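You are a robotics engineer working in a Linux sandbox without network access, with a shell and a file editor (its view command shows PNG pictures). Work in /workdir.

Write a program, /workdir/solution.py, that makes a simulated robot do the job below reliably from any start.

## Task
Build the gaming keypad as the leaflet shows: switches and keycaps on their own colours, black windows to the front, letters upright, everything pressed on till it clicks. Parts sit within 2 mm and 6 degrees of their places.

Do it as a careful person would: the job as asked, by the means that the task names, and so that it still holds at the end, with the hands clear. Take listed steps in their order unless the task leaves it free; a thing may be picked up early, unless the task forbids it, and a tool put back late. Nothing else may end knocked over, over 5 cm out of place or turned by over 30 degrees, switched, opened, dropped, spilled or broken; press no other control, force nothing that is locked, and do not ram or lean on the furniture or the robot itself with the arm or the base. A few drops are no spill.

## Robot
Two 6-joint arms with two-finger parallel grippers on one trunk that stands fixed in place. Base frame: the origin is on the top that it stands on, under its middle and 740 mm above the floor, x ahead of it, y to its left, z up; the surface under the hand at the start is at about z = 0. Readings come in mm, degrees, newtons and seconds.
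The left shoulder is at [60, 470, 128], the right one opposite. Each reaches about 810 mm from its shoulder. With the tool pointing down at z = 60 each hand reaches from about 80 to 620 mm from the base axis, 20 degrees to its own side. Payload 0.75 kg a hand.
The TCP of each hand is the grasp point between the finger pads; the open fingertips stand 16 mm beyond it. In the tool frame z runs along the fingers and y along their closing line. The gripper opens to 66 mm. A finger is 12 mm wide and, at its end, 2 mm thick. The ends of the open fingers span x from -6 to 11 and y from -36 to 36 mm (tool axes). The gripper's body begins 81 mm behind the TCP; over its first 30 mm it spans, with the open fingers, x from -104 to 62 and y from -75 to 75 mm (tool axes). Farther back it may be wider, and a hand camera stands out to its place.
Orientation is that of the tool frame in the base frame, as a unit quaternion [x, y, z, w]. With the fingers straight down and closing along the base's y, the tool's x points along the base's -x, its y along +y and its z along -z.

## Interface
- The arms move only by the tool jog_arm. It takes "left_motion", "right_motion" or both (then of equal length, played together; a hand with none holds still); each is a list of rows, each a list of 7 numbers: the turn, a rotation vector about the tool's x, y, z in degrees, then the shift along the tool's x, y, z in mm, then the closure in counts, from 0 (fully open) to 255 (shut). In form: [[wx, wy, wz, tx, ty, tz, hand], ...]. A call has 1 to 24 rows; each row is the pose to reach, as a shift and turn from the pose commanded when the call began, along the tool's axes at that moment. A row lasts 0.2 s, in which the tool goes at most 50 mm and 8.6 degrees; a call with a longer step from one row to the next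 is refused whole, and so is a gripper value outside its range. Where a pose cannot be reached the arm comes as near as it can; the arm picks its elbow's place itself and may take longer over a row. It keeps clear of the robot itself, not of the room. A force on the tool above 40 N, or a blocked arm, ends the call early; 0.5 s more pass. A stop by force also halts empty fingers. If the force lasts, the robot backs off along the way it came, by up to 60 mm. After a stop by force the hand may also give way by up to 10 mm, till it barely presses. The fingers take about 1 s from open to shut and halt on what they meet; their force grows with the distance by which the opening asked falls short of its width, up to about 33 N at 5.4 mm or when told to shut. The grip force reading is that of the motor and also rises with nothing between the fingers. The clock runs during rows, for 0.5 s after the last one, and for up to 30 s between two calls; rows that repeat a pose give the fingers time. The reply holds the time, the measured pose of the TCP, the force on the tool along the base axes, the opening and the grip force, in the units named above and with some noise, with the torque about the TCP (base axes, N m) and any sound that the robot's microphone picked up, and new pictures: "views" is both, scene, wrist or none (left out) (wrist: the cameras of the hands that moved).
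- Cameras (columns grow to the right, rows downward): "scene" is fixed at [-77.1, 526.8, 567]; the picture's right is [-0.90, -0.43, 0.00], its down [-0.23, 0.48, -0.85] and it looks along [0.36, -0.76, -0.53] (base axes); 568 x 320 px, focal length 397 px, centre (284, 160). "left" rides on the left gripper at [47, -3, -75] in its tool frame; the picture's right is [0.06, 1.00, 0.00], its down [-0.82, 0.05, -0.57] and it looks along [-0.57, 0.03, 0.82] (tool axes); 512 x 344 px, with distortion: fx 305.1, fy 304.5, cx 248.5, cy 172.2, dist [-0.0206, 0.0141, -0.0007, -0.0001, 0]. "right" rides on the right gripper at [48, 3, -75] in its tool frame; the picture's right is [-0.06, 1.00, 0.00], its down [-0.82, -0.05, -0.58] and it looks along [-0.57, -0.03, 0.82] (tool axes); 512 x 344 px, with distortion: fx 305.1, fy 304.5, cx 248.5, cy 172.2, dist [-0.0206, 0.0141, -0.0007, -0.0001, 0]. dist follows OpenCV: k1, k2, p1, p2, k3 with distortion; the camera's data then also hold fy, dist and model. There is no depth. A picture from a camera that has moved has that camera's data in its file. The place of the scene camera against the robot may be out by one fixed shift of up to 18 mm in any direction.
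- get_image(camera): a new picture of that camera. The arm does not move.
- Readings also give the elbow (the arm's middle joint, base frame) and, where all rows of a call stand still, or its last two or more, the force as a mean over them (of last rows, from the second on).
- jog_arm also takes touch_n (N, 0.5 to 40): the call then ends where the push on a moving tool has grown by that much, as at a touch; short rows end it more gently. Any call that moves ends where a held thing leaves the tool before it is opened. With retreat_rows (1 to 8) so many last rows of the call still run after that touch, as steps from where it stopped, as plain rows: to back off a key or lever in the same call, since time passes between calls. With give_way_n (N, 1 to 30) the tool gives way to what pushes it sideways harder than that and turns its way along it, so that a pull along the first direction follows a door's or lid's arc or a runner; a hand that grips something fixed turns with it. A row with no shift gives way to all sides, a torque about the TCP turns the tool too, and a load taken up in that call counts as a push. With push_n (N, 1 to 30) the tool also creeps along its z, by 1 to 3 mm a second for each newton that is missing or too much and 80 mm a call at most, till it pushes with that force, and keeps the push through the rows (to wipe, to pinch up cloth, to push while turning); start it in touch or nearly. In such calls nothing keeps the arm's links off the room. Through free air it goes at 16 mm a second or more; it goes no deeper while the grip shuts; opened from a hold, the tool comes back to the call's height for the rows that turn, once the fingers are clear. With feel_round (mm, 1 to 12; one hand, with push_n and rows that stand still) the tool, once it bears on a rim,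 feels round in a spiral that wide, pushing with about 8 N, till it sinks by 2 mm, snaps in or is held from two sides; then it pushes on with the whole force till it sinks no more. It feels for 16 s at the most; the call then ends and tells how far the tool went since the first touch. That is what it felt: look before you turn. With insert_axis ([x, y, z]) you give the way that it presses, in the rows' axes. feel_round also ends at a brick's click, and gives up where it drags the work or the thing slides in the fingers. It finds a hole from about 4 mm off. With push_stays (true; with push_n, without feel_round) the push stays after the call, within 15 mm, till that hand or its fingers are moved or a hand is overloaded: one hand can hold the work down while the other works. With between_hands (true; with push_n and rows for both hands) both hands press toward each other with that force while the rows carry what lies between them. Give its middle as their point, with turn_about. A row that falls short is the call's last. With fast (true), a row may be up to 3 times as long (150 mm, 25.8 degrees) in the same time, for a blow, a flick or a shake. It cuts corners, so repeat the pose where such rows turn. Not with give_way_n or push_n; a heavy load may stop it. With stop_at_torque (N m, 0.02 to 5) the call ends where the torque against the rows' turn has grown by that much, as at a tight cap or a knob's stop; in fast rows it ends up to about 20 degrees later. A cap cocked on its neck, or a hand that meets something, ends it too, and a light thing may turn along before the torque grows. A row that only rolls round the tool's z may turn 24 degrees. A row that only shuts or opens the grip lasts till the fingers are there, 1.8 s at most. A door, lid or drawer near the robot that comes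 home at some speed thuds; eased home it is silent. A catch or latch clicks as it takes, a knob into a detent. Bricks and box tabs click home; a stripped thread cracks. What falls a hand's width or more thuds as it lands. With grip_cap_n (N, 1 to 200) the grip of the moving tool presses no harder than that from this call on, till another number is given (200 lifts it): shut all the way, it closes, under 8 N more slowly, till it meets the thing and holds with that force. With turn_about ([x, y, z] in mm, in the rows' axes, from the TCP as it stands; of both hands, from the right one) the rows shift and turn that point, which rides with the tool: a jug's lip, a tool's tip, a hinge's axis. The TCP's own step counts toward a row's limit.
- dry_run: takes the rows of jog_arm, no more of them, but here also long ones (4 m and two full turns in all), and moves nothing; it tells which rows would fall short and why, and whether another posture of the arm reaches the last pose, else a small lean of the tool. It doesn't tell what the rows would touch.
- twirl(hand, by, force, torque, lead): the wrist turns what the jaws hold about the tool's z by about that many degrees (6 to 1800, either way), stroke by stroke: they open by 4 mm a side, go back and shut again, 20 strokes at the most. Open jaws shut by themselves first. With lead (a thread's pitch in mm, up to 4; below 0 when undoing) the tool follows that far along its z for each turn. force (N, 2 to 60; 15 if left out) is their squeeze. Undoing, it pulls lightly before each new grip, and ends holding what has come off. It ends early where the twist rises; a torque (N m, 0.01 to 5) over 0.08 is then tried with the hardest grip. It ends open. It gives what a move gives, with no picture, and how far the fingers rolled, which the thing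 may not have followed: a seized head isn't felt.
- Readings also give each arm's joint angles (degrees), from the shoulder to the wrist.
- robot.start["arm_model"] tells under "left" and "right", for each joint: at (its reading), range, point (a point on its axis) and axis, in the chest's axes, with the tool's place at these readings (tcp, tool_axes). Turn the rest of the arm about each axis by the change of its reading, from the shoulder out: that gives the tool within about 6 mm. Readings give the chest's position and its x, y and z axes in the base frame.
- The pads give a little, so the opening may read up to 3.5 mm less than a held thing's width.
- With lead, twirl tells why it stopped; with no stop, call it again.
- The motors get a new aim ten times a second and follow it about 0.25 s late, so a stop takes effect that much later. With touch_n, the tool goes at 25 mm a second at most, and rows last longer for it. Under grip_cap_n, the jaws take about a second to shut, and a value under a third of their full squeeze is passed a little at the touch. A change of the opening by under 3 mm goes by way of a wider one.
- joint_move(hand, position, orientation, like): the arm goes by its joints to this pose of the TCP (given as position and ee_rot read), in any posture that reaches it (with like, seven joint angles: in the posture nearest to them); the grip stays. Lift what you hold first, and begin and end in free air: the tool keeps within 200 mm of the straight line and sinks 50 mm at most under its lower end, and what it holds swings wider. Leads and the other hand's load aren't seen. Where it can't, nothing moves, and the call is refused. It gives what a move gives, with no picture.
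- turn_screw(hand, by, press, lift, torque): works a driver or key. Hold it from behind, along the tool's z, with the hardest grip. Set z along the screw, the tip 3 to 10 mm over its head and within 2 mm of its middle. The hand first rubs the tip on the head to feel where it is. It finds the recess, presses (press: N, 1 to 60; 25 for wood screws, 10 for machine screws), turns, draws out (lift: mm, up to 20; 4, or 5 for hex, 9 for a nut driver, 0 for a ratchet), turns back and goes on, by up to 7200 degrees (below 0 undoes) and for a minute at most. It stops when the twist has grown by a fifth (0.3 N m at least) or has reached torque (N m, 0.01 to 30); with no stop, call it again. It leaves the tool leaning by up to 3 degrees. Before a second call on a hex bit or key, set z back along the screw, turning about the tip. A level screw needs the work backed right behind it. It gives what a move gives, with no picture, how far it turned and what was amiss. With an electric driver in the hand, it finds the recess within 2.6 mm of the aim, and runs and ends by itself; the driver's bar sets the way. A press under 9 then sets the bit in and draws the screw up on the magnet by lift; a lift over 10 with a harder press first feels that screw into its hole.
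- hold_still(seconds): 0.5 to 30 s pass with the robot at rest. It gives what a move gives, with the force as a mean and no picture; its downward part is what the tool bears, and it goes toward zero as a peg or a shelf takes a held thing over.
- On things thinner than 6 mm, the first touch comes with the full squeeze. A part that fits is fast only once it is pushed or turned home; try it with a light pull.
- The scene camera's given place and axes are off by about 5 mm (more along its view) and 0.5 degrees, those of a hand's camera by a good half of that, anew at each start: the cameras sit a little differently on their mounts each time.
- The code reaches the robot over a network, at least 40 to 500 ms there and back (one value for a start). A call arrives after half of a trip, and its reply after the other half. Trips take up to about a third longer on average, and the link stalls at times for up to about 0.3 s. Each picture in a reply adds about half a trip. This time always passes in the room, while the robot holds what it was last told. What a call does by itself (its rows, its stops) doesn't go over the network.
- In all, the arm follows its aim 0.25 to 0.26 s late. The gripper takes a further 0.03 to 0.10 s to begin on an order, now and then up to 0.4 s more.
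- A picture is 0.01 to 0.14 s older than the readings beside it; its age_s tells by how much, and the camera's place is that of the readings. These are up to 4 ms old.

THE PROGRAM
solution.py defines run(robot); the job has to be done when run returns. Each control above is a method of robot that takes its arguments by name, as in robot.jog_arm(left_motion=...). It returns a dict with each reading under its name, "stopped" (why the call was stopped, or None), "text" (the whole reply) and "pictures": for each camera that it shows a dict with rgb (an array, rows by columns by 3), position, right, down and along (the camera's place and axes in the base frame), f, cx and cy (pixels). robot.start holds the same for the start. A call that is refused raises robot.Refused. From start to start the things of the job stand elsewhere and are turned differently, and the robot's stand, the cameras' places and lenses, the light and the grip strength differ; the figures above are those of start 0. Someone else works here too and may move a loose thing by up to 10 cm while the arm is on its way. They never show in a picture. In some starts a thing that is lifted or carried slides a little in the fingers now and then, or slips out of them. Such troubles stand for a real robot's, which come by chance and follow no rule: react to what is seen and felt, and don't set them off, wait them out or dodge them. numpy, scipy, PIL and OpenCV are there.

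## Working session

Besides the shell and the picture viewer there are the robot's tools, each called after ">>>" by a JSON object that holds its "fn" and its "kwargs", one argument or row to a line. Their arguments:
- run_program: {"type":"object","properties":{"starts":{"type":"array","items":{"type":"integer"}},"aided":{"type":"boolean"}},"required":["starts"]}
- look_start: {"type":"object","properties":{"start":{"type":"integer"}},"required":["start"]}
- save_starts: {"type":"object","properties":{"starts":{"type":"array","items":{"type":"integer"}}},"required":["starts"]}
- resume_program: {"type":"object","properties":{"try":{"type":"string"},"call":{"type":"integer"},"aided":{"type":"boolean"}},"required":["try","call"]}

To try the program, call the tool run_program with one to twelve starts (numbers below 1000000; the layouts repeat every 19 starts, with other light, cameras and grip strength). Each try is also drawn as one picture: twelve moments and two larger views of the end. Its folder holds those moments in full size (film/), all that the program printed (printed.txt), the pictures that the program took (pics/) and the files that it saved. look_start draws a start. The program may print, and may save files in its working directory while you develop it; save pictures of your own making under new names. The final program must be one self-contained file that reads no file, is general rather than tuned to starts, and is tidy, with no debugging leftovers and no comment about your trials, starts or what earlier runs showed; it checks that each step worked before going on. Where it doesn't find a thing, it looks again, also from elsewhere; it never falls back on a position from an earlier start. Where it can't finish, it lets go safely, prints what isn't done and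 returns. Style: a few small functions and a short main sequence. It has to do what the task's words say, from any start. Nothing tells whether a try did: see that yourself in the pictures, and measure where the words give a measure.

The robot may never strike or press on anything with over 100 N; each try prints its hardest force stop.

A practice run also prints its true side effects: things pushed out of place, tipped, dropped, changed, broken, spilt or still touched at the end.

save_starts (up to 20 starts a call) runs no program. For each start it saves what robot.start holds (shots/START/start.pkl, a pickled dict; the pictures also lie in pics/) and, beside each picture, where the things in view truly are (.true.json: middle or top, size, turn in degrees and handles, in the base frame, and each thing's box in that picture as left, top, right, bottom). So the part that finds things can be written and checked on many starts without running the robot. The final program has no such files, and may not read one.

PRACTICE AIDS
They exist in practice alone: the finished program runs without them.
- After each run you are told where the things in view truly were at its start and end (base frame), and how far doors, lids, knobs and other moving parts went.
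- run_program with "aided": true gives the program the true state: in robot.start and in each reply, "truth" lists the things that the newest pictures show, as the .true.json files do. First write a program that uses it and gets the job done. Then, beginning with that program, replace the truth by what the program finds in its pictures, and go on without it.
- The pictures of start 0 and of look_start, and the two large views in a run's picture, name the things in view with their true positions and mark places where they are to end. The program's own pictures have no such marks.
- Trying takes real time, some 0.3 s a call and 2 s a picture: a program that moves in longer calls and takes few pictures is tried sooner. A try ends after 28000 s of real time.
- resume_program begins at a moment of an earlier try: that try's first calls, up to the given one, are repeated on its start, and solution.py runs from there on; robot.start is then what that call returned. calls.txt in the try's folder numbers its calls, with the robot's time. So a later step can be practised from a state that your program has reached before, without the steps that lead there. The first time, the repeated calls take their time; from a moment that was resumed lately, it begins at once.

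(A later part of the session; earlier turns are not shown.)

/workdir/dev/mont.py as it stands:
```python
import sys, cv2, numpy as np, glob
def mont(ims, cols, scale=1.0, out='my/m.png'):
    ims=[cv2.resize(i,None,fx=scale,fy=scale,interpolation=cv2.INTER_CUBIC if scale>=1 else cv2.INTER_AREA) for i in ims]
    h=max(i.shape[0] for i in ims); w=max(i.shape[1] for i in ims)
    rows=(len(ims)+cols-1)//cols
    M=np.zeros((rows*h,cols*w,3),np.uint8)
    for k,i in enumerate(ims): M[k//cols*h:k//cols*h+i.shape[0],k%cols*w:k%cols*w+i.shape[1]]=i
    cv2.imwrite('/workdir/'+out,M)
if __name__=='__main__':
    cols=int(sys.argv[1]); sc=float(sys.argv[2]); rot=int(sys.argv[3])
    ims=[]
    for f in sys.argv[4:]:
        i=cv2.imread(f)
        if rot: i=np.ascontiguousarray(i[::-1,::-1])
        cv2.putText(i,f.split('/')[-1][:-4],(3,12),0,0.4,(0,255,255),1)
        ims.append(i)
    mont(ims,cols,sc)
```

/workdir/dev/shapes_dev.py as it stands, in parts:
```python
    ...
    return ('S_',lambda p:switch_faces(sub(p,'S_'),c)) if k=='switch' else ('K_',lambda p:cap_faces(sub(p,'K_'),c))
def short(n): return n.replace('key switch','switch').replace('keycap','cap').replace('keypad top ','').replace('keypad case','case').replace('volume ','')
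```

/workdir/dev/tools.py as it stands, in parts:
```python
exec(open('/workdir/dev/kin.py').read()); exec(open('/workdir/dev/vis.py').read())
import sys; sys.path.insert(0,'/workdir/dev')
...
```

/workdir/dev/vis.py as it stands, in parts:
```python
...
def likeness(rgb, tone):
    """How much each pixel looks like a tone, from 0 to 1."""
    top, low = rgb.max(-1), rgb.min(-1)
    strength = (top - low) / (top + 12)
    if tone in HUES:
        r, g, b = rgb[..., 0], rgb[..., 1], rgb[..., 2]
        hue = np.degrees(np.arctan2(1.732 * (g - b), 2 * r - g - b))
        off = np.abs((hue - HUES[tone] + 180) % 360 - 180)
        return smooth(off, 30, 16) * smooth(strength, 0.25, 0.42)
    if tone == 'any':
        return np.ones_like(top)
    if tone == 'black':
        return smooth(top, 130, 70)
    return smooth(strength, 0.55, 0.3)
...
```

```bash
mkdir -p /workdir/src; cd /workdir/src
cat > s0_head.py <<'E'
"""Builds the gaming keypad: switches, keycaps, top frame and volume knob, in the leaflet's order.

Poses are 4 x 4 matrices in the base frame (mm, degrees). A part's own axes have x along the
row of keys (red to knob), y to the back and z up.
"""
import cv2
import numpy as np
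from scipy.spatial.transform import Rotation


E
cat > s1_geom.py <<'E'
# ---------------------------------------------------------------- poses

def turn(vector):
    return cv2.Rodrigues(np.radians(np.asarray(vector, float)))[0]


def turn_of(R):
    return Rotation.from_matrix(R).as_rotvec(degrees=True)


def pose(place=(0, 0, 0), R=np.eye(3)):
    T = np.eye(4)
    T[:3, :3], T[:3, 3] = R, place
    return T


def level(x, y, z, yaw=0):
    return pose([x, y, z], turn([0, 0, yaw]))


def inv(T):
    return pose(-T[:3, :3].T @ T[:3, 3], T[:3, :3].T)


def carry(T, points):
    return np.asarray(points, float) @ T[:3, :3].T + T[:3, 3]


def moved(T, step):
    """T shifted by step[:3] and turned about its own origin by step[3:], both in base axes."""
    return pose(T[:3, 3] + step[:3], turn(step[3:]) @ T[:3, :3])


def offset(A, B):
    """The step that takes B to A."""
    return np.r_[A[:3, 3] - B[:3, 3], turn_of(A[:3, :3] @ B[:3, :3].T)]


def raised(T, height):
    return pose([0, 0, height]) @ T


def yaw_of(T):
    return np.degrees(np.arctan2(T[1, 0] - T[0, 1], T[0, 0] + T[1, 1]))


def tilt_of(T):
    return np.degrees(np.arccos(np.clip(T[2, 2], -1, 1)))


def apart(A, B):
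    return np.linalg.norm(A[:2, 3] - B[:2, 3])


def ramp(x, low, high):
    return np.clip((x - low) / (high - low), 0, 1)


DOWN = pose(R=np.diag([-1.0, 1.0, -1.0]))


E
cat > s2_shapes.py <<'E'
# ---------------------------------------------------------------- the kit

COLOURS = ['red', 'yellow', 'green', 'blue', 'white']
HUES = {'red': 0, 'yellow': 50, 'gold': 43, 'green': 132, 'blue': 222, 'purple': 272}
TONES = ['any', 'black', 'white', 'grey', 'dark', *HUES]
KEY_X = {colour: -50.1 + 19.05 * k for k, colour in enumerate(COLOURS)}
SHAFT_X = 50.0
LETTERS = {
    'red': [[(-1.4, 4.3), (-3, 3.2), (-3.5, 2), (-3.5, -0.2), (-2.5, -1.8), (-0.8, -2.6), (0.5, -4.2), (2.5, -4.2),
             (2.7, -3.5), (1.4, -3), (1.2, -2.5), (2.2, -1.9), (3.2, -0.6), (3.4, 1.5), (3, 3), (1.9, 4), (0.3, 4.5)],
            [(-1.7, 2.2), (-1.8, 0.1), (-1.3, -0.8), (0, -1.3), (1.4, -0.5), (1.7, 1.5), (1, 2.8), (-0.6, 3.2)]],
    'yellow': [[(-4.4, 3.1), (-2.7, -3.3), (-1.4, -3.3), (0, 1.4), (1.4, -3.3), (2.7, -3.3), (4.4, 3.1), (3.2, 3.1),
                (2.1, -1.8), (0.7, 3.1), (-0.7, 3.1), (-2.1, -1.8), (-3.2, 3.1)]],
    'green': [[(-3.6, -4.3), (3.5, -4.3), (3.5, -2.8), (-1.7, -2.8), (-1.7, -0.6), (2.8, -0.6), (2.8, 0.85),
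               (-1.7, 0.85), (-1.7, 3), (3.2, 3), (3.2, 4.4), (-3.6, 4.4)]],
    'blue': [[(-3.9, 4.3), (-3.9, -4.4), (-2.1, -4.4), (-2.1, -1.2), (0, -1.2), (2, -4.4), (3.9, -4.4), (1.9, -0.8),
              (3.6, 1), (3.2, 3.2), (1.3, 4.3)],
             [(-2.1, 0.4), (0.6, 0.4), (1.7, 1.1), (1.7, 2), (1.1, 2.7), (-2.1, 2.9)]],
    'white': [[(3, 4.1), (-3, 4.1), (-3, -4.1), (-1.5, -4.1), (-1.5, -1), (2.9, -1), (2.9, 0.15), (-1.5, 0.15),
               (-1.5, 3), (3, 3)]],
}


def box(width, depth, x=0, y=0, radius=0):
    corners = []
    for k, (sx, sy) in enumerate([(1, 1), (-1, 1), (-1, -1), (1, -1)]):
        for a in np.radians(90 * k + np.array([0, 30, 60, 90] if radius else [0])):
            corners.append([x + sx * (width / 2 - radius) + radius * np.cos(a),
                            y + sy * (depth / 2 - radius) + radius * np.sin(a)])
    return np.array(corners)


def disc(diameter, x=0, sides=12):
    a = np.arange(sides) * 2 * np.pi / sides
    return np.c_[x + diameter / 2 * np.cos(a), diameter / 2 * np.sin(a)]


def at_height(outline, z):
    return np.c_[outline, np.full(len(outline), z)]


def solid(low, z0, high, z1, tone, top=None):
    """The faces of a prism or frustum, each as (corners, tone, height of its layer)."""
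    a, b, layer = at_height(low, z0), at_height(high, z1), (z0 + z1) / 2
    sides = [(np.array([a[k - 1], a[k], b[k], b[k - 1]]), tone, layer) for k in range(len(a))]
    return sides + [(a[::-1], tone, layer), (b, top or tone, layer)]


def block(outline, z0, z1, tone, top=None):
    return solid(outline, z0, outline, z1, tone, top)


def marked(faces, marks):
    """Faces with marks (outline, tone) painted on the last one."""
    corners, _, layer = faces[-1]
    return faces + [(at_height(np.array(outline, float), corners[0, 2]), tone, layer) for outline, tone in marks]


def case_faces():
    """The origin lies on top of the plate."""
    faces = marked(block(box(131.2, 46.6, radius=5), -16.5, 0, 'dark', 'gold'),
                   [mark for colour, x in KEY_X.items()
                    for mark in ((box(14.4, 14.4, x), 'any'), (box(14, 9, x, -15.55), colour))])
    for colour, x in KEY_X.items():
        faces.append((np.insert(box(10.1, 5.2, x, -7.6), 1, -24, axis=1), colour, faces[0][2]))
    return faces + block(disc(9.1, SHAFT_X), 0, 6, 'grey') + block(disc(6, SHAFT_X), 6, 17.2, 'grey')


def switch_faces(colour):
    """The origin lies under the flange, which comes to rest on the plate."""
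    housing = marked(solid(box(14.8, 14.8), 0.8, box(12.4, 12), 6.05, colour),
                     [(box(6.9, 5.3), 'white'), (box(7.1, 2.1, 0, -4.7), 'black')])
    return (block(box(13.7, 13.7), -5, 0, 'white') + block(box(15.2, 15.2), 0, 0.8, 'white') + housing
            + block(box(3.9, 1.1), 6.05, 9.75, colour) + block(box(1.1, 3.9), 6.05, 9.75, colour))


def cap_faces(colour):
    ink = 'black' if colour in ('yellow', 'white') else 'white'
    return marked(solid(box(18.1, 18.1), 0, box(15.2, 15.2), 9.3, colour), zip(LETTERS[colour], (ink, colour)))


def frame_faces():
    return marked(block(box(131.7, 47.8, radius=4), 0, 7.5, 'purple'),
                  [(box(95.9, 19.3, -12.1), 'any'), (disc(10.6, SHAFT_X), 'any')])


def knob_faces():
    return block(disc(19.6, sides=24), 0, 14.6, 'grey')


def finger_faces(width, whole):
    """The fingers as a hand's camera sees them: their ends, or (whole) all that they hide."""
    outline = np.array([[8.5, 0.5, 16.8], [-1.15, -0.1, 15.2], [-13.7, 3.26, -20.6], [15.9, 17.3, -20.6]])
    if whole:
        outline = np.vstack([outline[:2], [[-27.5, 6.96, -60], [-30, 120, -60], [20, 120, -40], [18.1, 22.3, -31.8]]])
    return [(((outline + [0, width / 2, 0]) * [1, side, 1])[::side], 'black', 0) for side in (1, -1)]


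class Shape:
    """Flat faces, with points spaced along their edges."""

    def __init__(self, faces, spacing=1.0):
        outlines = [face[0] for face in faces]
        self.corners = np.vstack(outlines)
        self.ends = np.cumsum([len(outline) for outline in outlines])
        self.tones = np.array([TONES.index(face[1]) for face in faces])
        self.layers = np.array([face[2] for face in faces])
        self.anchors = np.array([outline[0] for outline in outlines])
        following = np.vstack([np.roll(outline, -1, 0) for outline in outlines])
        self.normals = np.add.reduceat(np.cross(self.corners, following), np.r_[0, self.ends[:-1]])
        self.normals /= np.linalg.norm(self.normals, axis=1)[:, None]
        edges = following - self.corners
        lengths = np.linalg.norm(edges, axis=1)
        counts = np.round(lengths / spacing).astype(int)
        k = np.repeat(np.arange(len(edges)), counts)
        share = np.concatenate([(np.arange(n) + 0.5) / n for n in counts if n])
        self.points = self.corners[k] + edges[k] * share[:, None]
        self.tangents = edges[k] / lengths[k, None]
        self.owners = np.searchsorted(self.ends, k, side='right')

    def facing(self, eye):
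        return ((eye - self.anchors) * self.normals).sum(1) > 0


def hand_shape(width):
    shape = Shape(finger_faces(width, True), 20)
    shape.normals[:], shape.anchors[:] = [0, 0, -1], 0
    return shape


SHAPES = {'case': Shape(case_faces(), 1.2), 'frame': Shape(frame_faces(), 1.5), 'knob': Shape(knob_faces()),
          **{colour + ' switch': Shape(switch_faces(colour), 0.7) for colour in COLOURS},
          **{colour + ' cap': Shape(cap_faces(colour), 0.7) for colour in COLOURS}}


E
cat > s3_view.py <<'E'
# ---------------------------------------------------------------- pictures

def likeness(rgb, tone):
    """How much each pixel looks like a tone, from 0 to 1."""
    top, low = rgb.max(-1), rgb.min(-1)
    strength = (top - low) / (top + 12)
    if tone in HUES:
        r, g, b = rgb[..., 0], rgb[..., 1], rgb[..., 2]
        hue = np.degrees(np.arctan2(1.732 * (g - b), 2 * r - g - b))
        return ramp(np.abs((hue - HUES[tone] + 180) % 360 - 180), 30, 16) * ramp(strength, 0.25, 0.42)
    if tone == 'black':
        return ramp(top, 130, 70)
    return ramp(strength, 0.55, 0.3)


class View:
    """An undistorted picture, the pose of its camera, and the shapes that stand in front of all else."""

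    def __init__(self, picture, eye, cover=()):
        self.eye, self.cover = eye, list(cover)
        self.focus = np.array([picture['f'], picture.get('fy', picture['f'])])
        self.centre = np.array([picture['cx'], picture['cy']])
        self.size = picture['rgb'].shape[1::-1]
        K = np.r_[np.c_[np.diag(self.focus), self.centre], [[0, 0, 1]]]
        maps = cv2.initUndistortRectifyMap(K, np.array(picture.get('dist', [0] * 5), float), None, K, self.size,
                                           cv2.CV_32FC1)
        self.rgb = cv2.remap(picture['rgb'].astype(np.float32), *maps, cv2.INTER_CUBIC,
                             borderMode=cv2.BORDER_REPLICATE).clip(0, 255)

    def project(self, points):
        c = carry(inv(self.eye), points)
        return c[..., :2] / np.maximum(c[..., 2:], 5) * self.focus + self.centre

    def on_level(self, pixel, z):
        ray = self.eye[:3, :3] @ np.r_[(np.array(pixel) - self.centre) / self.focus, 1]
        return self.eye[:3, 3] + ray * (z - self.eye[2, 3]) / min(ray[2], -0.05)

    def draw(self, items):
        """Which face shows at each half pixel (later items cover earlier ones), and the faces' tones and normals."""
        labels = np.zeros((self.size[1] * 2, self.size[0] * 2), np.uint16)
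        tones, normals, first = [[0]], [[0, 0, 0]], 1
        for shape, T in items:
            eye = carry(inv(T), self.eye[:3, 3])
            corners = np.round((self.project(carry(T, shape.corners)) * 2 + 0.5) * 16).astype(np.int32)
            polygons, facing = np.split(corners, shape.ends[:-1]), shape.facing(eye)
            for k in np.argsort(-np.abs(shape.layers - eye[2]), kind='stable'):
                if facing[k]:
                    cv2.fillPoly(labels, [polygons[k]], int(first + k), shift=4)
            first += len(shape.tones)
            tones.append(shape.tones)
            normals.append(shape.normals @ T[:3, :3].T)
        return labels, np.concatenate(tones), np.vstack(normals)

    def edges(self, shape, T, behind=(), before=()):
        """The edge points that should show: each one's place on the shape, pixel, outward normal and two tones."""
        labels, tones, normals = self.draw([*behind, (shape, T), *before])
        first = 1 + sum(len(other.tones) for other, _ in behind)
        last = first + len(shape.tones)
        pixels = self.project(carry(T, shape.points))
        along = self.project(carry(T, shape.points + 0.1 * shape.tangents)) - pixels
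        out = along[:, ::-1] * [-1, 1] / (np.linalg.norm(along, axis=1)[:, None] + 1e-9)
        inside = ((pixels > 3) & (pixels < np.array(self.size) - 4)).all(1)
        probes = pixels[:, None] + out[:, None] * np.array([-1.7, -0.8, 0.8, 1.7])[:, None]
        probes = np.round(probes * 2 + 0.5).astype(int) * inside[:, None, None]
        seen = labels[probes[..., 1], probes[..., 0]].astype(int)
        own, tone, mine = shape.owners + first, tones[seen], (seen >= first) & (seen < last)
        keep = (inside & shape.facing(carry(inv(T), self.eye[:3, 3]))[shape.owners] & mine[:, 1]
                & ((normals[seen[:, 1]] * normals[own]).sum(1) > 0.85) & (tone[:, 1] == tones[own])
                & (tone[:, 0] == tone[:, 1]) & (tone[:, 2] == tone[:, 3]) & (seen[:, 2:] < last).all(1)
                & ((tone[:, 2] != tone[:, 1]) | ~mine[:, 2]))
        return shape.points[keep], pixels[keep], out[keep], tone[keep, 1], tone[keep, 2]

    def profiles(self, pixels, out, inner, outer, reach):
        """For each edge point, how well each half pixel along its normal suits that edge, and how steep it is."""
        steps = np.arange(-reach - 2, reach + 2.01, 0.5)
        probes = pixels[:, None] + out[:, None] * steps[:, None]
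        line = sum(cv2.remap(self.rgb, (probes + out[:, None, ::-1] * [k, -k]).astype(np.float32), None,
                             cv2.INTER_LINEAR, borderMode=cv2.BORDER_REPLICATE) for k in (-0.8, 0, 0.8)) / 3
        slope = np.sqrt(((line[:, 5:-3] - line[:, 3:-5]) ** 2).mean(-1))
        suit = slope / (slope + 5)
        within, without = line[:, 1:-7], line[:, 7:-1]
        for tones, near, others, far in ((inner, within, outer, without), (outer, without, inner, within)):
            for tone in set(tones) - {0}:
                rows, name = tones == tone, TONES[tone]
                suit[rows] *= 0.1 + 0.9 * likeness(near[rows], name)
                if name == 'black':
                    suit[rows] *= 0.05 + 0.95 * ramp((far[rows].max(-1) + 5) / (near[rows].max(-1) + 5), 1.15, 1.8)
                elif name in HUES:
                    suit[rows] *= 1 - 0.6 * likeness(far[rows], name) * (others[rows, None] <= TONES.index('dark'))
        suit[:, 1:-1] *= (slope[:, 1:-1] >= slope[:, :-2]) & (slope[:, 1:-1] > slope[:, 2:])
        suit[:, [0, -1]] = 0
        return steps[4:-4], suit, slope

    def match(self, pixels, out, inner, outer, reach):
        """For each edge point, how far along its normal the picture has that edge, and how surely."""
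        steps, suit, slope = self.profiles(pixels, out, inner, outer, reach)
        i, j = np.arange(len(suit)), (suit * np.exp(-(steps / reach) ** 2)).argmax(1).clip(1, len(steps) - 2)
        left, top, right = slope[i, j - 1], slope[i, j], slope[i, j + 1]
        return steps[j] + 0.5 * np.clip(0.5 * (right - left) / (2 * top - left - right + 1e-6), -0.5, 0.5), suit[i, j]

    def slide(self, shape, T, reach, behind=(), before=()):
        """T shifted across the picture, by up to reach pixels, to where the shape's edges suit best."""
        points, pixels, out, inner, outer = self.edges(shape, T, behind, before)
        if len(points) < 12:
            return T
        suit = cv2.dilate(self.profiles(pixels, out, inner, outer, reach)[1], np.ones((1, 7)))
        shifts = np.mgrid[-reach:reach + 1:2, -reach:reach + 1:2].reshape(2, -1).T
        shifts = shifts[np.linalg.norm(shifts, axis=1) < reach]
        best = shifts[suit[np.arange(len(out)), np.round((shifts @ out.T + reach) * 2).astype(int)].mean(1).argmax()]
        depth = carry(inv(self.eye) @ T, points)[:, 2].mean()
        return pose(self.eye[:3, :2] @ (best / self.focus * depth)) @ T

    def fit(self, shape, T, spread, behind=(), before=(), reaches=(7, 4, 3, 2), prior=None):
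        """The pose near T that suits the picture best, a score from 0 to 1, and the information on that pose."""
        prior = T if prior is None else prior
        stiffness = np.diag(1 / np.array(spread, float) ** 2)
        for reach in reaches:
            points, pixels, out, inner, outer = self.edges(shape, T, behind, before)
            if len(points) < 12:
                return T, 0.0, stiffness * 0
            shift, suit = self.match(pixels, out, inner, outer, reach)
            goal = (pixels * out).sum(1) + shift
            for _ in range(4):
                places = carry(T, points)
                c = carry(inv(self.eye), places)
                miss = goal - (self.project(places) * out).sum(1)
                g = out * self.focus / c[:, 2:]
                g = np.c_[g, -(g * c[:, :2]).sum(1) / c[:, 2]] @ self.eye[:3, :3].T
                J = np.c_[g, np.radians(np.cross(places - T[:3, 3], g))]
                weights = suit / (miss ** 2 + (0.3 * reach) ** 2)
                information = J.T @ (J * weights[:, None])
                T = moved(T, np.linalg.solve(information + stiffness,
                                             J.T @ (weights * miss) + stiffness @ offset(prior, T)))
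        return T, float(np.mean(ramp(suit, 0.1, 0.5) * np.exp(-(miss / 0.9) ** 2))), information


E
cat > s4_arm.py <<'E'
# ---------------------------------------------------------------- the arms

JOINTS = [0, 1, 3, 4, 5, 6]
SAG = np.array([0, -0.9, -0.55, 0, 0, 0])                  # aim minus angle of a joint at rest, friction apart
FRICTION = np.array([0.28, 0.62, 0.42, 0.12, 0.15, 0.3])   # how far a moving joint trails its aim
STIFFNESS = 780.0                                          # N mm per degree
MOUNTS = {'left': pose([47.5, -2.85, -75.1], turn([-28.11, -26.44, 83.62])),
          'right': pose([47.5, 2.85, -75.2], turn([-26.89, -28.51, 90.21]))}


class Chain:
    """The kinematics of an arm."""

    def __init__(self, start, side):
        model, chest = start['arm_model'][side], np.round(start['chest position'])
        self.at, self.range = np.array(model['at'])[JOINTS], np.array(model['range'])[JOINTS]
        self.points, self.axes = np.array(model['point'])[JOINTS] + chest, np.array(model['axis'])[JOINTS]
        self.axes /= np.linalg.norm(self.axes, axis=1)[:, None]
        self.home = pose(model['tcp'] + chest, Rotation.from_matrix(np.array(model['tool_axes']).T).as_matrix())

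    def forward(self, q):
        """The tool's pose and its change for a degree of each joint."""
        T, points, axes = np.eye(4), [], []
        for point, axis, angle in zip(self.points, self.axes, q - self.at):
            points.append(carry(T, point))
            axes.append(T[:3, :3] @ axis)
            R = turn(axis * angle)
            T = T @ pose(point - R @ point, R)
        T = T @ self.home
        return T, np.c_[np.radians(np.cross(axes, T[:3, 3] - points)), axes].T

    def inverse(self, T, q):
        for _ in range(40):
            reached, J = self.forward(q)
            miss = offset(T, reached)
            if np.abs(miss).max() < 1e-3:
                break
            step = np.linalg.solve(J.T @ J + 1e-4 * np.eye(6), J.T @ miss)
            q = q + step * min(1, 20 / np.abs(step).max())
        return q


class Arm:
    """One arm. Its joints are soft and read a little wrong: both are learnt and made up for."""

    def __init__(self, robot, side):
        self.robot, self.side = robot, side
        self.chain, self.mount = Chain(robot.start, side), MOUNTS[side]
        self.error, self.doubt = np.zeros(6), np.diag([0.01, 1, 1, 4, 4, 0.01])
        self.sag, self.closure = SAG.copy(), 0
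        self.read(robot.start)
        self.aim = self.q

    def read(self, reply):
        self.reply, self.width = reply, reply[self.side + '_width']
        T = pose(reply[self.side + '_position'], Rotation.from_quat(reply[self.side + '_ee_rot']).as_matrix())
        self.q = self.chain.inverse(T, np.array(reply[self.side + '_joint angles'])[JOINTS])

    @property
    def tool(self):
        return self.chain.forward(self.q + self.error)[0]

    def joints_for(self, T):
        return self.chain.inverse(T, self.q + self.error) - self.error

    def play(self, aims, **options):
        """Aims the joints at these angles, one row each."""
        for first in range(0, len(aims), 24):
            origin, batch = inv(self.chain.forward(self.aim)[0]), aims[first:first + 24]
            steps = [origin @ self.chain.forward(aim)[0] for aim in batch]
            rows = [[*turn_of(T[:3, :3]).tolist(), *T[:3, 3].tolist(), self.closure] for T in steps]
            self.read(self.robot.jog_arm(**{self.side + '_motion': rows}, **options))
            self.aim = batch[-1]
            if self.reply['stopped']:
                self.aim = self.q
                return

    def rows_to(self, aims, pace):
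        """These aims with as many between them as it takes to keep to pace (mm a row)."""
        rows, last = [], self.aim
        for aim in aims:
            step = offset(self.chain.forward(aim)[0], self.chain.forward(last)[0])
            count = max(np.linalg.norm(step[:3]) / pace, np.linalg.norm(step[3:]) / 7.5, 1e-6)
            rows += list(np.linspace(last, aim, int(np.ceil(count)) + 1)[1:])
            last = aim
        return rows

    def go(self, *goals, pace=40, **options):
        """Takes the tool through these poses, with each joint's aim ahead by its sag and friction."""
        aims, q = [], self.q
        for T in goals:
            last, q = q, self.chain.inverse(T, q + self.error) - self.error
            lead = FRICTION * np.clip((q - last) / 0.1, -1, 1)
            aims.append(q + self.sag + lead)
        self.play(self.rows_to(aims, pace), **options)
        if not self.reply['stopped']:
            self.sag += 0.5 * (np.abs(q - last) > 0.5) * np.clip(q - self.q, -0.5, 0.5) * [0, 1, 1, 0, 1, 0]

    def settle(self, T, within=0.35, tries=4):
        for _ in range(tries):
            if np.abs(offset(T, self.tool)[:3]).max() < within:
                break
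            self.go(T)

    def jump(self, T):
        read = self.chain.forward(self.joints_for(T) + self.sag)[0]
        self.read(self.robot.joint_move(hand=self.side, position=read[:3, 3].tolist(),
                                        orientation=Rotation.from_matrix(read[:3, :3]).as_quat().tolist()))
        self.aim = self.chain.inverse(read, self.q)

    def bearing(self, T, force):
        """The aim at which the tool, held at T, pushes with this force (N, base axes)."""
        q = self.joints_for(T)
        return q + self.sag + np.degrees(self.chain.forward(q + self.error)[1][:3].T @ force) / STIFFNESS

    def grip(self, closure, **options):
        self.closure = closure
        self.play([self.aim], **options)

    def look(self):
        picture = self.robot.get_image(camera=self.side)['pictures'][self.side]
        return View(picture, self.tool @ self.mount, [(hand_shape(self.width), self.tool)])

    def find_mount(self, picture):
        """Finds where the camera sits on the hand, from the open fingers in its picture."""
        view, fingers = View(picture, self.mount), Shape(finger_faces(self.width, False))
        T, score, _ = view.fit(fingers, view.slide(fingers, pose(), 30), [4, 4, 4, 0.3, 0.3, 0.3],
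                               reaches=(12, 8, 5, 3, 2), prior=pose())
        if score > 0.6:
            self.mount = inv(T) @ self.mount
        return score

    def learn(self, T, information, z):
        """Learns the joints' errors from a thing that was seen at T and stands level at height z."""
        tool, J = self.chain.forward(self.q + self.error)
        J = np.r_[J[:3] + np.radians(np.cross(J[3:].T, T[:3, 3] - tool[:3, 3])).T, J[3:]][2:5]
        noise = 4 * np.linalg.inv(information + 1e-4 * np.eye(6))[2:5, 2:5] + np.diag([0.7, 0.3, 0.3]) ** 2
        miss = offset(level(*T[:2, 3], z, yaw_of(T)), T)[2:5]
        spread = np.linalg.inv(J @ self.doubt @ J.T + noise)
        if miss @ spread @ miss < 16:
            gain = self.doubt @ J.T @ spread
            self.error = self.error + gain @ miss
            self.doubt = self.doubt - gain @ J @ self.doubt + 0.002 * np.diag([0, 1, 1, 1, 1, 0])


E
cat > dbg.py <<'E'
# ---- development hooks
import pickle, time
np.set_printoptions(precision=2, suppress=True, linewidth=220)
LOG, SHOTS = [], []
_read, _look, _fit = Arm.read, Arm.look, View.fit
def _r(self, reply):
    _read(self, reply)
    LOG.append(dict(side=self.side, q=self.q, error=self.error.copy(), sag=self.sag.copy(), arm=self, r={k: v for k, v in reply.items() if k not in ('pictures', 'arm_model')}))
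    if len(LOG) > 1 and 'aim' not in LOG[-2]: LOG[-2]['aim'] = getattr(LOG[-2]['arm'], 'aim', None)
    if reply.get('stopped') or reply.get('heard'): print('   !', self.side, reply['t'], reply.get('stopped'), reply.get('heard'))
_init = View.__init__
def _i(self, picture, eye, cover=()):
    _init(self, picture, eye, cover); self.picture = picture; self.fits = []
def _l(self, *a, **k):
    v = _look(self, *a, **k)
    SHOTS.append(dict(side=self.side, picture=v.picture, eye=v.eye.copy(), tool=self.tool, width=self.width, q=self.q, error=self.error.copy(), t=self.reply['t'], fits=v.fits, truth=self.reply.get('truth')))
    v.n = len(SHOTS) - 1
    return v
def _f(self, shape, T, spread, *a, **k):
    out = _fit(self, shape, T, spread, *a, **k)
    self.fits.append((next((n for n, s in SHAPES.items() if s is shape), None), T, out[0], out[1]))
    return out
Arm.read, Arm.look, View.fit, View.__init__ = _r, _l, _f, _i
def save(robot):
    for e in LOG:
        a = e.pop('arm'); e.setdefault('aim', a.aim)
    pickle.dump(dict(log=LOG, shots=SHOTS, start={k: v for k, v in robot.start.items() if k != 'pictures'}), open('log.pkl', 'wb'))
def short(n): return n.replace('key switch', 'switch').replace('keycap', 'cap').replace('keypad top ', '').replace('keypad case', 'case').replace('volume ', '')
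E
cat > /workdir/dev/build.sh <<'E'
#!/bin/bash
# usage: build.sh files...   (concatenates into solution.py)
cd /workdir/src; cat "$@" > /workdir/solution.py; python3 -m py_compile /workdir/solution.py && echo built
E
chmod +x /workdir/dev/build.sh
cat > /workdir/dev/lib.py <<'E'
import glob, json, pickle, sys, time, os
for f in sorted(glob.glob('/workdir/src/s[0-9]*.py')): exec(compile(open(f).read(), f, 'exec'))
sys.path.insert(0,'/workdir/dev')
from mont import mont
np.set_printoptions(precision=2, suppress=True, linewidth=220)
def short(n): return n.replace('key switch', 'switch').replace('keycap', 'cap').replace('keypad top ', '').replace('keypad case', 'case').replace('volume ', '')
def load(run):
    return pickle.load(open(glob.glob('/workdir/runs/%03d_*/log.pkl'%run)[0],'rb'))
def view_of(s): return View(s['picture'], s['eye'].copy(), [(hand_shape(s['width']), s['tool'])])
def overlay(view, items, zoom=2, roi=None, text=None, cover=True):
    im=cv2.resize(view.rgb[...,::-1].astype(np.uint8),None,fx=zoom,fy=zoom,interpolation=cv2.INTER_CUBIC)
    for n,(shape,T) in enumerate(items):
        uv=view.edges(shape,T,items[:n],list(items[n+1:])+(view.cover if cover else []))[1]
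        for p in (uv+.5)*zoom-.5: cv2.circle(im,tuple(int(v) for v in np.round(p*4)),3,(255,0,255),-1,cv2.LINE_AA,2)
    if roi is not None:
        x,y,r=roi; im=cv2.getRectSubPix(im,(int(2*r*zoom),int(2*r*zoom)),(float(x*zoom),float(y*zoom)))
    im=np.ascontiguousarray(im[::-1,::-1])
    if text: cv2.putText(im,text,(3,14),0,.45,(0,255,255),1)
    return im
E
cd /workdir; python3 - <<'E'
exec(open('dev/lib.py').read())
class R: pass
for s in range(19):
    r=R(); r.start=pickle.load(open(f'shots/{s}/start.pkl','rb'))
    out=[]
    for side in ('left','right'):
        a=Arm(r,side); sc=a.find_mount(r.start['pictures'][side]); out.append((round(sc,2),offset(a.mount,MOUNTS[side])))
    print(s,*out)
print(r.start.keys())
E
```

```text
0 (0.67, array([-1.35,  0.23,  0.67, -0.25, -0.06, -0.14])) (0.7, array([ 2.2 ,  0.29,  1.94, -0.12, -0.22,  0.2 ]))
1 (0.69, array([-2.67,  1.04,  2.18, -0.19, -0.21, -0.16])) (0.71, array([-0.5 ,  0.16,  2.  ,  0.12, -0.09, -0.08]))
2 (0.65, array([ 4.06, -0.01, -5.71, -0.36,  0.09,  0.09])) (0.72, array([ 1.18,  2.  , -1.01,  0.01, -0.05,  0.08]))
3 (0.67, array([-2.  , -2.18, -3.2 , -0.09, -0.16, -0.29])) (0.7, array([3.56, 0.3 , 2.2 , 0.25, 0.23, 0.35]))
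4 (0.67, array([-2.25, -1.63, -1.77, -0.04, -0.1 , -0.17])) (0.69, array([ 3.88, -1.38,  3.35,  0.11,  0.14, -0.02]))
5 (0.68, array([ 0.85, -0.72, -0.33, -0.25, -0.15, -0.03])) (0.69, array([ 0.43,  0.93, -5.31,  0.31, -0.08, -0.15]))
6 (0.7, array([ 3.15, -0.44, -3.22, -0.38, -0.07, -0.13])) (0.72, array([-0.51, -5.16,  2.95, -0.08, -0.12,  0.33]))
7 (0.71, array([ 0.8 , -1.46,  2.7 , -0.24,  0.03,  0.1 ])) (0.72, array([-2.72, -1.02,  1.22,  0.17, -0.23,  0.06]))
8 (0.71, array([-3.86,  2.18, -0.54, -0.2 , -0.05, -0.14])) (0.7, array([-1.42,  0.88, -0.83,  0.14, -0.06,  0.05]))
9 (0.68, array([-2.31, -1.33,  0.18,  0.04, -0.18, -0.12])) (0.71, array([-0.54, -0.54,  0.22,  0.26, -0.03,  0.16]))
10 (0.68, array([-2.79,  1.91,  0.59, -0.18,  0.09,  0.  ])) (0.72, array([-1.42, -2.2 ,  4.36,  0.12,  0.02,  0.1 ]))
11 (0.69, array([ 1.48, -2.42, -1.13, -0.53,  0.19, -0.37])) (0.66, array([ 0.94,  2.51, -3.56,  0.07,  0.01, -0.11]))
12 (0.67, array([ 0.69,  0.28,  3.08, -0.16, -0.11, -0.07])) (0.57, array([0., 0., 0., 0., 0., 0.]))
13 (0.66, array([ 1.37,  0.77, -0.39, -0.09,  0.03, -0.21])) (0.46, array([0., 0., 0., 0., 0., 0.]))
14 (0.56, array([0., 0., 0., 0., 0., 0.])) (0.71, array([ 0.73, -0.15,  3.04,  0.26, -0.11, -0.  ]))
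15 (0.68, array([ 0.05,  1.45,  1.68, -0.27,  0.18, -0.23])) (0.7, array([ 4.2 , -1.06, -3.55,  0.17,  0.05,  0.15]))
16 (0.71, array([ 0.13,  0.72,  1.09, -0.24,  0.03,  0.09])) (0.71, array([-3.09,  0.78,  3.16,  0.06, -0.31,  0.36]))
17 (0.53, array([0., 0., 0., 0., 0., 0.])) (0.54, array([0., 0., 0., 0., 0., 0.]))
18 (0.71, array([-3.83, -2.46,  0.53,  0.06, -0.2 , -0.29])) (0.7, array([-2.23, -1.16,  0.76, -0.14,  0.09,  0.29]))
dict_keys(['stopped', 'text', 't', 'left_position', 'left_ee_rot', 'left_wrist_force', 'left_wrist_torque', 'left_width', 'left_gripper_force', 'left_joint angles', 'left_elbow', 'right_position', 'right_ee_rot', 'right_wrist_force', 'right_wrist_torque', 'right_width', 'right_gripper_force', 'right_joint angles', 'right_elbow', 'chest position', 'chest axes', 'pictures', 'arm_model'])
```

```bash
cd /workdir/src
cat > x1.py <<'E'
REST = {'case': 16.5, 'frame': 7, 'knob': 0, 'switch': 5, 'cap': 0}
TIP = {'switch': 1.5, 'cap': 2.0, 'frame': 1.5, 'knob': 5}
def kind(n): return n.split()[-1]
def truth_of(robot):
    out = {}
    for t in robot.start['truth']:
        n = short(t['name'])
        if kind(n) in REST: out[n] = level(*t['centre'][:2], 6.3 + REST[kind(n)], t['yaw'])
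    return out
def grasp(name, flip): return level(0, 0, 0, 180 * flip) @ pose([3, 0, 16 + TIP[kind(name)]]) @ DOWN
def track(arm, view, name, T, reach=0, spread=(5, 5, 2, 1, 1, 5), before=(), behind=()):
    shape = SHAPES[name]; before = list(before) + view.cover
    G = view.slide(shape, T, reach, behind, before) if reach else T
    return view.fit(shape, G, spread, behind, before, prior=T)
def pick(arm, W, name, flip):
    G = grasp(name, flip)
    arm.closure = 105
    arm.go(raised(arm.tool, 100 - arm.tool[2, 3]), raised(W[name] @ G, 60), raised(W[name] @ G, 25))
    v = arm.look(); T, s, H = track(arm, v, name, W[name], 50, (15, 15, 3, 1, 1, 5)); print(name, 'high', offset(T, W[name]), s)
    W[name] = T = level(*T[:3, 3], yaw_of(T))
    arm.go(raised(T @ G, 10), T @ G, pace=10)
    arm.settle(T @ G, 0.7)
    v = arm.look(); T, s, H = track(arm, v, name, W[name], 12); print(name, 'low', offset(T, W[name]), s, 'miss', offset(T @ G, arm.tool))
    T = level(*T[:3, 3], yaw_of(T)); arm.settle(T @ G, 0.7)
    held = inv(arm.tool) @ T
    arm.grip(255); print('width', arm.width)
    arm.go(raised(arm.tool, 35), pace=20)
    v = arm.look(); T, s, H = v.fit(SHAPES[name], arm.tool @ held, (2, 2, 2, 3, 3, 3), (), v.cover)
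    print('held', offset(inv(arm.tool) @ T, inv(G)), s, np.sqrt(np.diag(np.linalg.inv(H))))
    return inv(arm.tool) @ T
def sight(arm, W, name, held, seat, reach=0):
    v = arm.look()
    P, s1, _ = v.fit(SHAPES[name], arm.tool @ held, (1, 1, 1, 1.5, 1.5, 1.5), (), v.cover, reaches=(4, 3, 2))
    C, s2, H = track(arm, v, 'case', W['case'], reach, (4, 4, 2, .7, .7, 2), [(SHAPES[name], P)])
    print(' #%d' % v.n, 'case moved', offset(C, W['case']), round(s2, 2), 'slip', offset(inv(arm.tool) @ P, held)[:3], round(s1, 2), 'rel', offset(inv(C) @ P, seat))
    W['case'] = C
    return inv(arm.tool) @ P
def run(robot):
  try:
    W = truth_of(robot)
    L, R = Arm(robot, 'left'), Arm(robot, 'right')
    for a in (L, R): print(a.find_mount(robot.start['pictures'][a.side]))
    R.jump(pose([250, -250, 150]) @ DOWN)
    L.go(W['case'] @ pose([-30, 0, 90]) @ DOWN)
    for k in range(2):
        v = L.look(); T, s, H = track(L, v, 'case', W['case'], 60, (15, 15, 10, 4, 4, 4)); print('case', offset(T, W['case']), s)
        rel = inv(L.tool) @ T; L.learn(T, H, 22.8); W['case'] = L.tool @ rel; print(L.error, W['case'][:3, 3], tilt_of(W['case']))
        L.go(W['case'] @ pose([-10, 0, 60]) @ DOWN)
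    for name in ('red switch', 'yellow switch'):
        held = pick(L, W, name, 0)
        seat = pose([KEY_X[name.split()[0]], 0, 0])
        def at(h): return W['case'] @ raised(seat, h) @ inv(held)
        L.go(raised(L.tool, 80 - L.tool[2, 3]), at(35), at(14))
        held = sight(L, W, name, held, seat, 20)
        L.go(at(7.5), pace=5); L.settle(at(7.5)); print(offset(at(7.5), L.tool))
        held = sight(L, W, name, held, seat)
        L.settle(at(7), 0.3, 5); print(offset(at(7), L.tool))
        for h in (5, 3, 1):
            L.go(at(h), pace=2); print(h, offset(L.tool, at(0)), L.reply['left_wrist_force'])
        held = sight(L, W, name, held, seat)
        for f in (3, 6, 10, 15):
            L.play(L.rows_to([L.bearing(L.tool, [0, 0, -f])], 6)); print('f', f, offset(L.tool, at(0)), L.reply['left_wrist_force'], L.width)
        held = sight(L, W, name, held, seat)
        L.play(L.rows_to([L.bearing(L.tool, [0, 0, 0])], 10)); print(offset(L.tool, at(0)))
        L.grip(150); L.go(raised(L.tool, 20), pace=10)
        v = L.look(); C, s, H = track(L, v, 'case', W['case']); P, s1, _ = track(L, v, name, C @ seat, 0, (2, 2, 3, 5, 5, 5))
        print('end', offset(inv(C) @ P, seat), s, s1); W['case'] = C
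  finally:
    save(robot)
E
../dev/build.sh s[0-4]*.py dbg.py x1.py
```

```text
built
```

>>> {"fn": "run_program", "kwargs": {
  "starts": [3],
  "aided": true
}}

```text
start 3: the program ran to its end; ended at 74 s after 79 calls; force stops 4, the hardest at 44 N; side effects: none; picture: runs/008_start3/film.png
truly, at the start (base frame, mm): keypad case middle [243.0, 56.0, 23.0], turned -89.0 degrees; red key switch middle [222.0, 255.0, 14.0], turned -89.0 degrees; yellow key switch middle [269.0, 233.0, 14.0], turned -89.0 degrees; green key switch middle [224.0, 165.0, 14.0], turned -89.0 degrees; blue key switch middle [270.0, 188.0, 14.0], turned -89.0 degrees; white key switch middle [208.0, 214.0, 14.0], turned -9.0 degrees; red keycap middle [277.0, -76.0, 11.0], turned -89.0 degrees; yellow keycap middle [228.0, -42.0, 11.0], turned 96.0 degrees; green keycap middle [278.0, -121.0, 11.0], turned -89.0 degrees; blue keycap middle [231.0, -145.0, 11.0], turned -89.0 degrees; white keycap middle [213.0, -105.0, 11.0], turned -148.0 degrees; keypad top frame middle [325.0, 57.0, 17.0], turned -89.0 degrees; volume knob middle [280.0, 150.0, 14.0], turned 176.0 degrees; small beige work board middle [281.0, 56.0, 7.0], turned -89.0 degrees; keypad leaflet middle [528.0, 74.0, 133.0], turned -96.0 degrees; red t-shirt middle [463.0, 413.0, 44.0]
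truly, at the end (base frame, mm): keypad case middle [243.0, 56.0, 23.0], turned -89.0 degrees; red key switch middle [242.0, 106.0, 25.0], turned -89.0 degrees; yellow key switch middle [243.0, 87.0, 25.0], turned -89.0 degrees; green key switch middle [224.0, 165.0, 14.0], turned -89.0 degrees; white key switch middle [208.0, 214.0, 14.0], turned -9.0 degrees; red keycap middle [276.0, -76.0, 11.0], turned -89.0 degrees; yellow keycap middle [228.0, -42.0, 11.0], turned 96.0 degrees; green keycap middle [278.0, -121.0, 11.0], turned -89.0 degrees; blue keycap middle [231.0, -145.0, 11.0], turned -89.0 degrees; white keycap middle [213.0, -105.0, 11.0], turned -148.0 degrees; keypad top frame middle [325.0, 58.0, 17.0], turned -89.0 degrees; small beige work board middle [281.0, 57.0, 7.0], turned -89.0 degrees; blue plug middle [229.0, -456.0, 6.0], turned 90.0 degrees; keypad leaflet middle [528.0, 74.0, 133.0], turned -96.0 degrees; blue power lead middle [371.0, -476.0, 3.0]; yellow power lead middle [409.0, -552.0, 3.0]
d its limit at 42 N (the readings are from after the stop); the commanded pose is now the measured one pop
f 10 [ 0.09  1.42 -1.4  -3.12 -0.48 -0.46] [-0.7, 0.0, 2.6] 14.5
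   ! left 38.0 stopped in row 10 (left hand): the force on the tool passed its limit at 44 N (the readings are from after the stop); the commanded pose is now the measured one None
f 15 [ 0.08  1.42 -1.5  -3.12 -0.48 -0.46] [0.2, 0.2, 2.8] 14.5
 #8 case moved [ 0.11  0.   -0.16 -0.19  0.36  0.02] 0.65 slip [-0.84 -0.07 -1.26] 0.6 rel [ 0.38  0.08 -0.11 -0.09 -3.32 -0.79]
[ 0.06  0.54  0.13 -3.32  0.04 -0.8 ]
end [-0.05 -0.13  0.74 -0.09 -1.65 -0.51] 0.6448145346564754 0.7796526308295205
yellow switch high [10.01  4.46  2.39  0.17 -0.66 -0.23] 0.7231267117104274
yellow switch low [-0.06 -0.07 -0.12 -0.38 -0.03  0.5 ] 0.6397334925622755 miss [ 0.12  0.06 -0.32 -0.16  0.05  0.53]
width 14.2
held [ 0.34  0.06 -1.18  0.01 -1.4  -0.68] 0.5921957313002638 [0.07 0.14 0.35 0.62 0.7  0.52]
 #13 case moved [ 0.49  0.45 -0.03 -0.18 -0.81  0.19] 0.69 slip [ 0.   -0.03 -0.11] 0.59 rel [ 1.76  0.09 13.34 -0.53 -0.02 -0.48]
[ 0.06 -0.01  0.28 -0.09  0.09 -0.03]
 #14 case moved [-0.06 -0.24 -0.06  0.13 -0.27  0.01] 0.65 slip [-0.44  0.1   0.92] 0.56 rel [ 0.13  0.16  6.29  0.48  1.83 -0.03]
[ 0.22 -1.64  0.05 -0.48  0.05  0.04]
5 [ 0.16  0.58  4.49 -0.01 -0.2   0.01] [-0.1, -1.2, 1.1]
3 [-0.03  0.51  3.35  0.08  0.04 -0.15] [-1.6, 2.4, -0.2]
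   ! left 63.9 None snap
1 [ 0.35  0.57  2.38 -0.01 -0.19  0.16] [0.0, -0.2, 4.1]
 #15 case moved [ 0.01  0.34  0.26 -0.11  0.37 -0.13] 0.66 slip [-0.62  0.07  0.87] 0.32 rel [ 0.39  0.39  1.31  0.91 -1.51  0.31]
f 3 [ 0.21 -0.02  0.57 -1.5  -0.93  0.3 ] [0.9, -3.1, 14.1] 14.2
f 6 [ 0.4   0.07 -0.52 -1.59 -1.01  0.29] [1.4, -2.7, 24.3] 14.2
   ! left 68.0 stopped in row 5 (left hand): the force on the tool passed its limit at 43 N (the readings are from after the stop); the commanded pose is now the measured one pop
f 10 [-0.01  0.43 -2.01 -1.35 -1.08  0.28] [-0.4, 1.0, -0.3] 14.2
   ! left 70.7 stopped in row 11 (left hand): the force on the tool passed its limit at 43 N (the readings are from after the stop); the commanded pose is now the measured one None
f 15 [ 0.09  0.33 -2.11 -1.35 -1.08  0.11] [-0.5, 0.0, 1.2] 14.2
 #16 case moved [-0.02 -0.02 -0.01 -0.04 -0.11  0.02] 0.65 slip [-0.36  0.11  0.55] 0.14 rel [ 0.44  0.56 -2.69  1.25 -0.8  -0.73]
[-0.05  0.24 -2.57 -0.7  -1.18 -0.74]
end [ 0.24 -0.38  0.07 -3.48 -1.48 -0.42] 0.658638990608718 0.39351008157089795
```

```bash
cd /workdir; cat runs/008_start3/printed.txt | head -40; cat > dev/show.py <<'E'
exec(open('/workdir/dev/lib.py').read())
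# show.py run cols zoom crop(0=full) idx...
run,cols,zoom,crop=int(sys.argv[1]),int(sys.argv[2]),float(sys.argv[3]),int(sys.argv[4])
S=load(run)['shots']; ims=[]
for a in sys.argv[5:]:
    raw=a.endswith('r'); i=int(a.rstrip('r')); s=S[i]; v=view_of(s)
    last={}
    for n,T0,T,sc in s['fits']:
        if n and sc>.15: last[n]=T
    items=[] if raw else [(SHAPES[n],T) for n,T in sorted(last.items(),key=lambda x:x[1][2,3]+(0 if x[0]=='case' else 20))]
    uv=v.project(carry(s['tool'],[3,0,18]))
    ims.append(overlay(v,items,zoom,(*uv,crop) if crop else None,text=f"#{i} t{s['t']}"))
mont(ims,cols)
E
python3 dev/show.py 8 4 2.6 70 5 6 7 8 9 9r 14 14r 15r 16r 17 17r
```

```text
0.6720610369039531
0.6975152854699579
case [-2.21  6.29 -1.77  0.27  2.86  0.5 ] 0.7603278376431366
[ 0.   -0.13 -0.17 -2.23 -1.01 -0.  ] [253.48  61.09  23.12] 0.3685198911564656
case [ 0.43 -0.23  0.43  0.23 -0.07 -0.14] 0.764590509787234
[ 0.   -0.01 -0.25 -2.31 -1.25 -0.  ] [254.83  59.74  23.07] 0.16953697785359054
red switch high [ 9.06  3.37  1.21  0.4  -0.25 -0.16] 0.8098357271223088
red switch low [-0.33 -0.29 -0.02  0.01  0.34 -0.43] 0.6786737389110281 miss [ 0.31 -0.73  0.46 -0.28  0.12 -0.34]
width 14.0
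held [-0.26  0.09 -0.21 -0.17  0.79 -0.63] 0.7017503727563669 [0.07 0.14 0.32 0.46 0.61 0.47]
 #5 case moved [-0.82 -0.77  0.28  0.24 -0.39  0.1 ] 0.67 slip [-0.02  0.03  0.01] 0.68 rel [-1.85  2.83  9.6  -0.08 -0.33 -0.7 ]
[-0.09 -1.46  1.28 -0.51 -0.01 -0.02]
 #6 case moved [-0.23  0.29 -0.01  0.04 -0.27  0.08] 0.65 slip [ 0.08  0.04 -0.23] 0.67 rel [-1.39  0.47  6.45  0.04 -0.06  0.97]
[-0.14 -2.21  0.98 -0.76 -0.11 -0.01]
5 [ 0.72 -0.37  5.79 -0.05 -0.21 -0.25] [0.7, -1.4, 0.9]
3 [ 0.6   0.3   1.98  0.1  -0.2  -0.11] [-1.0, -0.4, 0.8]
   ! left 31.6 None snap
1 [ 0.5   0.1   1.06  0.18 -0.12  0.05] [0.5, 0.6, 3.1]
 #7 case moved [ 0.34 -0.22  0.09  0.06  0.07 -0.05] 0.64 slip [-0.36 -0.01  0.21] 0.64 rel [-0.01  0.13  0.71  0.36 -3.53 -0.26]
f 3 [ 0.09  1.17  0.81 -3.52 -0.41 -0.29] [-1.0, -0.1, 14.4] 14.0
f 6 [ 0.19  1.13  0.02 -3.21 -0.57 -0.46] [1.9, -1.3, 26.4] 14.1
   ! left 35.6 stopped in row 4 (left hand): the force on the tool passed its limit at 42 N (the readings are from after the stop); the commanded pose is now the measured one pop
f 10 [ 0.09  1.42 -1.4  -3.12 -0.48 -0.46] [-0.7, 0.0, 2.6] 14.5
   ! left 38.0 stopped in row 10 (left hand): the force on the tool passed its limit at 44 N (the readings are from after the stop); the commanded pose is now the measured one None
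f 15 [ 0.08  1.42 -1.5  -3.12 -0.48 -0.46] [0.2, 0.2, 2.8] 14.5
 #8 case moved [ 0.11  0.   -0.16 -0.19  0.36  0.02] 0.65 slip [-0.84 -0.07 -1.26] 0.6 rel [ 0.38  0.08 -0.11 -0.09 -3.32 -0.79]
[ 0.06  0.54  0.13 -3.32  0.04 -0.8 ]
end [-0.05 -0.13  0.74 -0.09 -1.65 -0.51] 0.6448145346564754 0.7796526308295205
yellow switch high [10.01  4.46  2.39  0.17 -0.66 -0.23] 0.7231267117104274
yellow switch low [-0.06 -0.07 -0.12 -0.38 -0.03  0.5 ] 0.6397334925622755 miss [ 0.12  0.06 -0.32 -0.16  0.05  0.53]
width 14.2
held [ 0.34  0.06 -1.18  0.01 -1.4  -0.68] 0.5921957313002638 [0.07 0.14 0.35 0.62 0.7  0.52]
 #13 case moved [ 0.49  0.45 -0.03 -0.18 -0.81  0.19] 0.69 slip [ 0.   -0.03 -0.11] 0.59 rel [ 1.76  0.09 13.34 -0.53 -0.02 -0.48]
[ 0.06 -0.01  0.28 -0.09  0.09 -0.03]
 #14 case moved [-0.06 -0.24 -0.06  0.13 -0.27  0.01] 0.65 slip [-0.44  0.1   0.92] 0.56 rel [ 0.13  0.16  6.29  0.48  1.83 -0.03]
[ 0.22 -1.64  0.05 -0.48  0.05  0.04]
5 [ 0.16  0.58  4.49 -0.01 -0.2   0.01] [-0.1, -1.2, 1.1]
3 [-0.03  0.51  3.35  0.08  0.04 -0.15] [-1.6, 2.4, -0.2]
   ! left 63.9 None snap
1 [ 0.35  0.57  2.38 -0.01 -0.19  0.16] [0.0, -0.2, 4.1]
```

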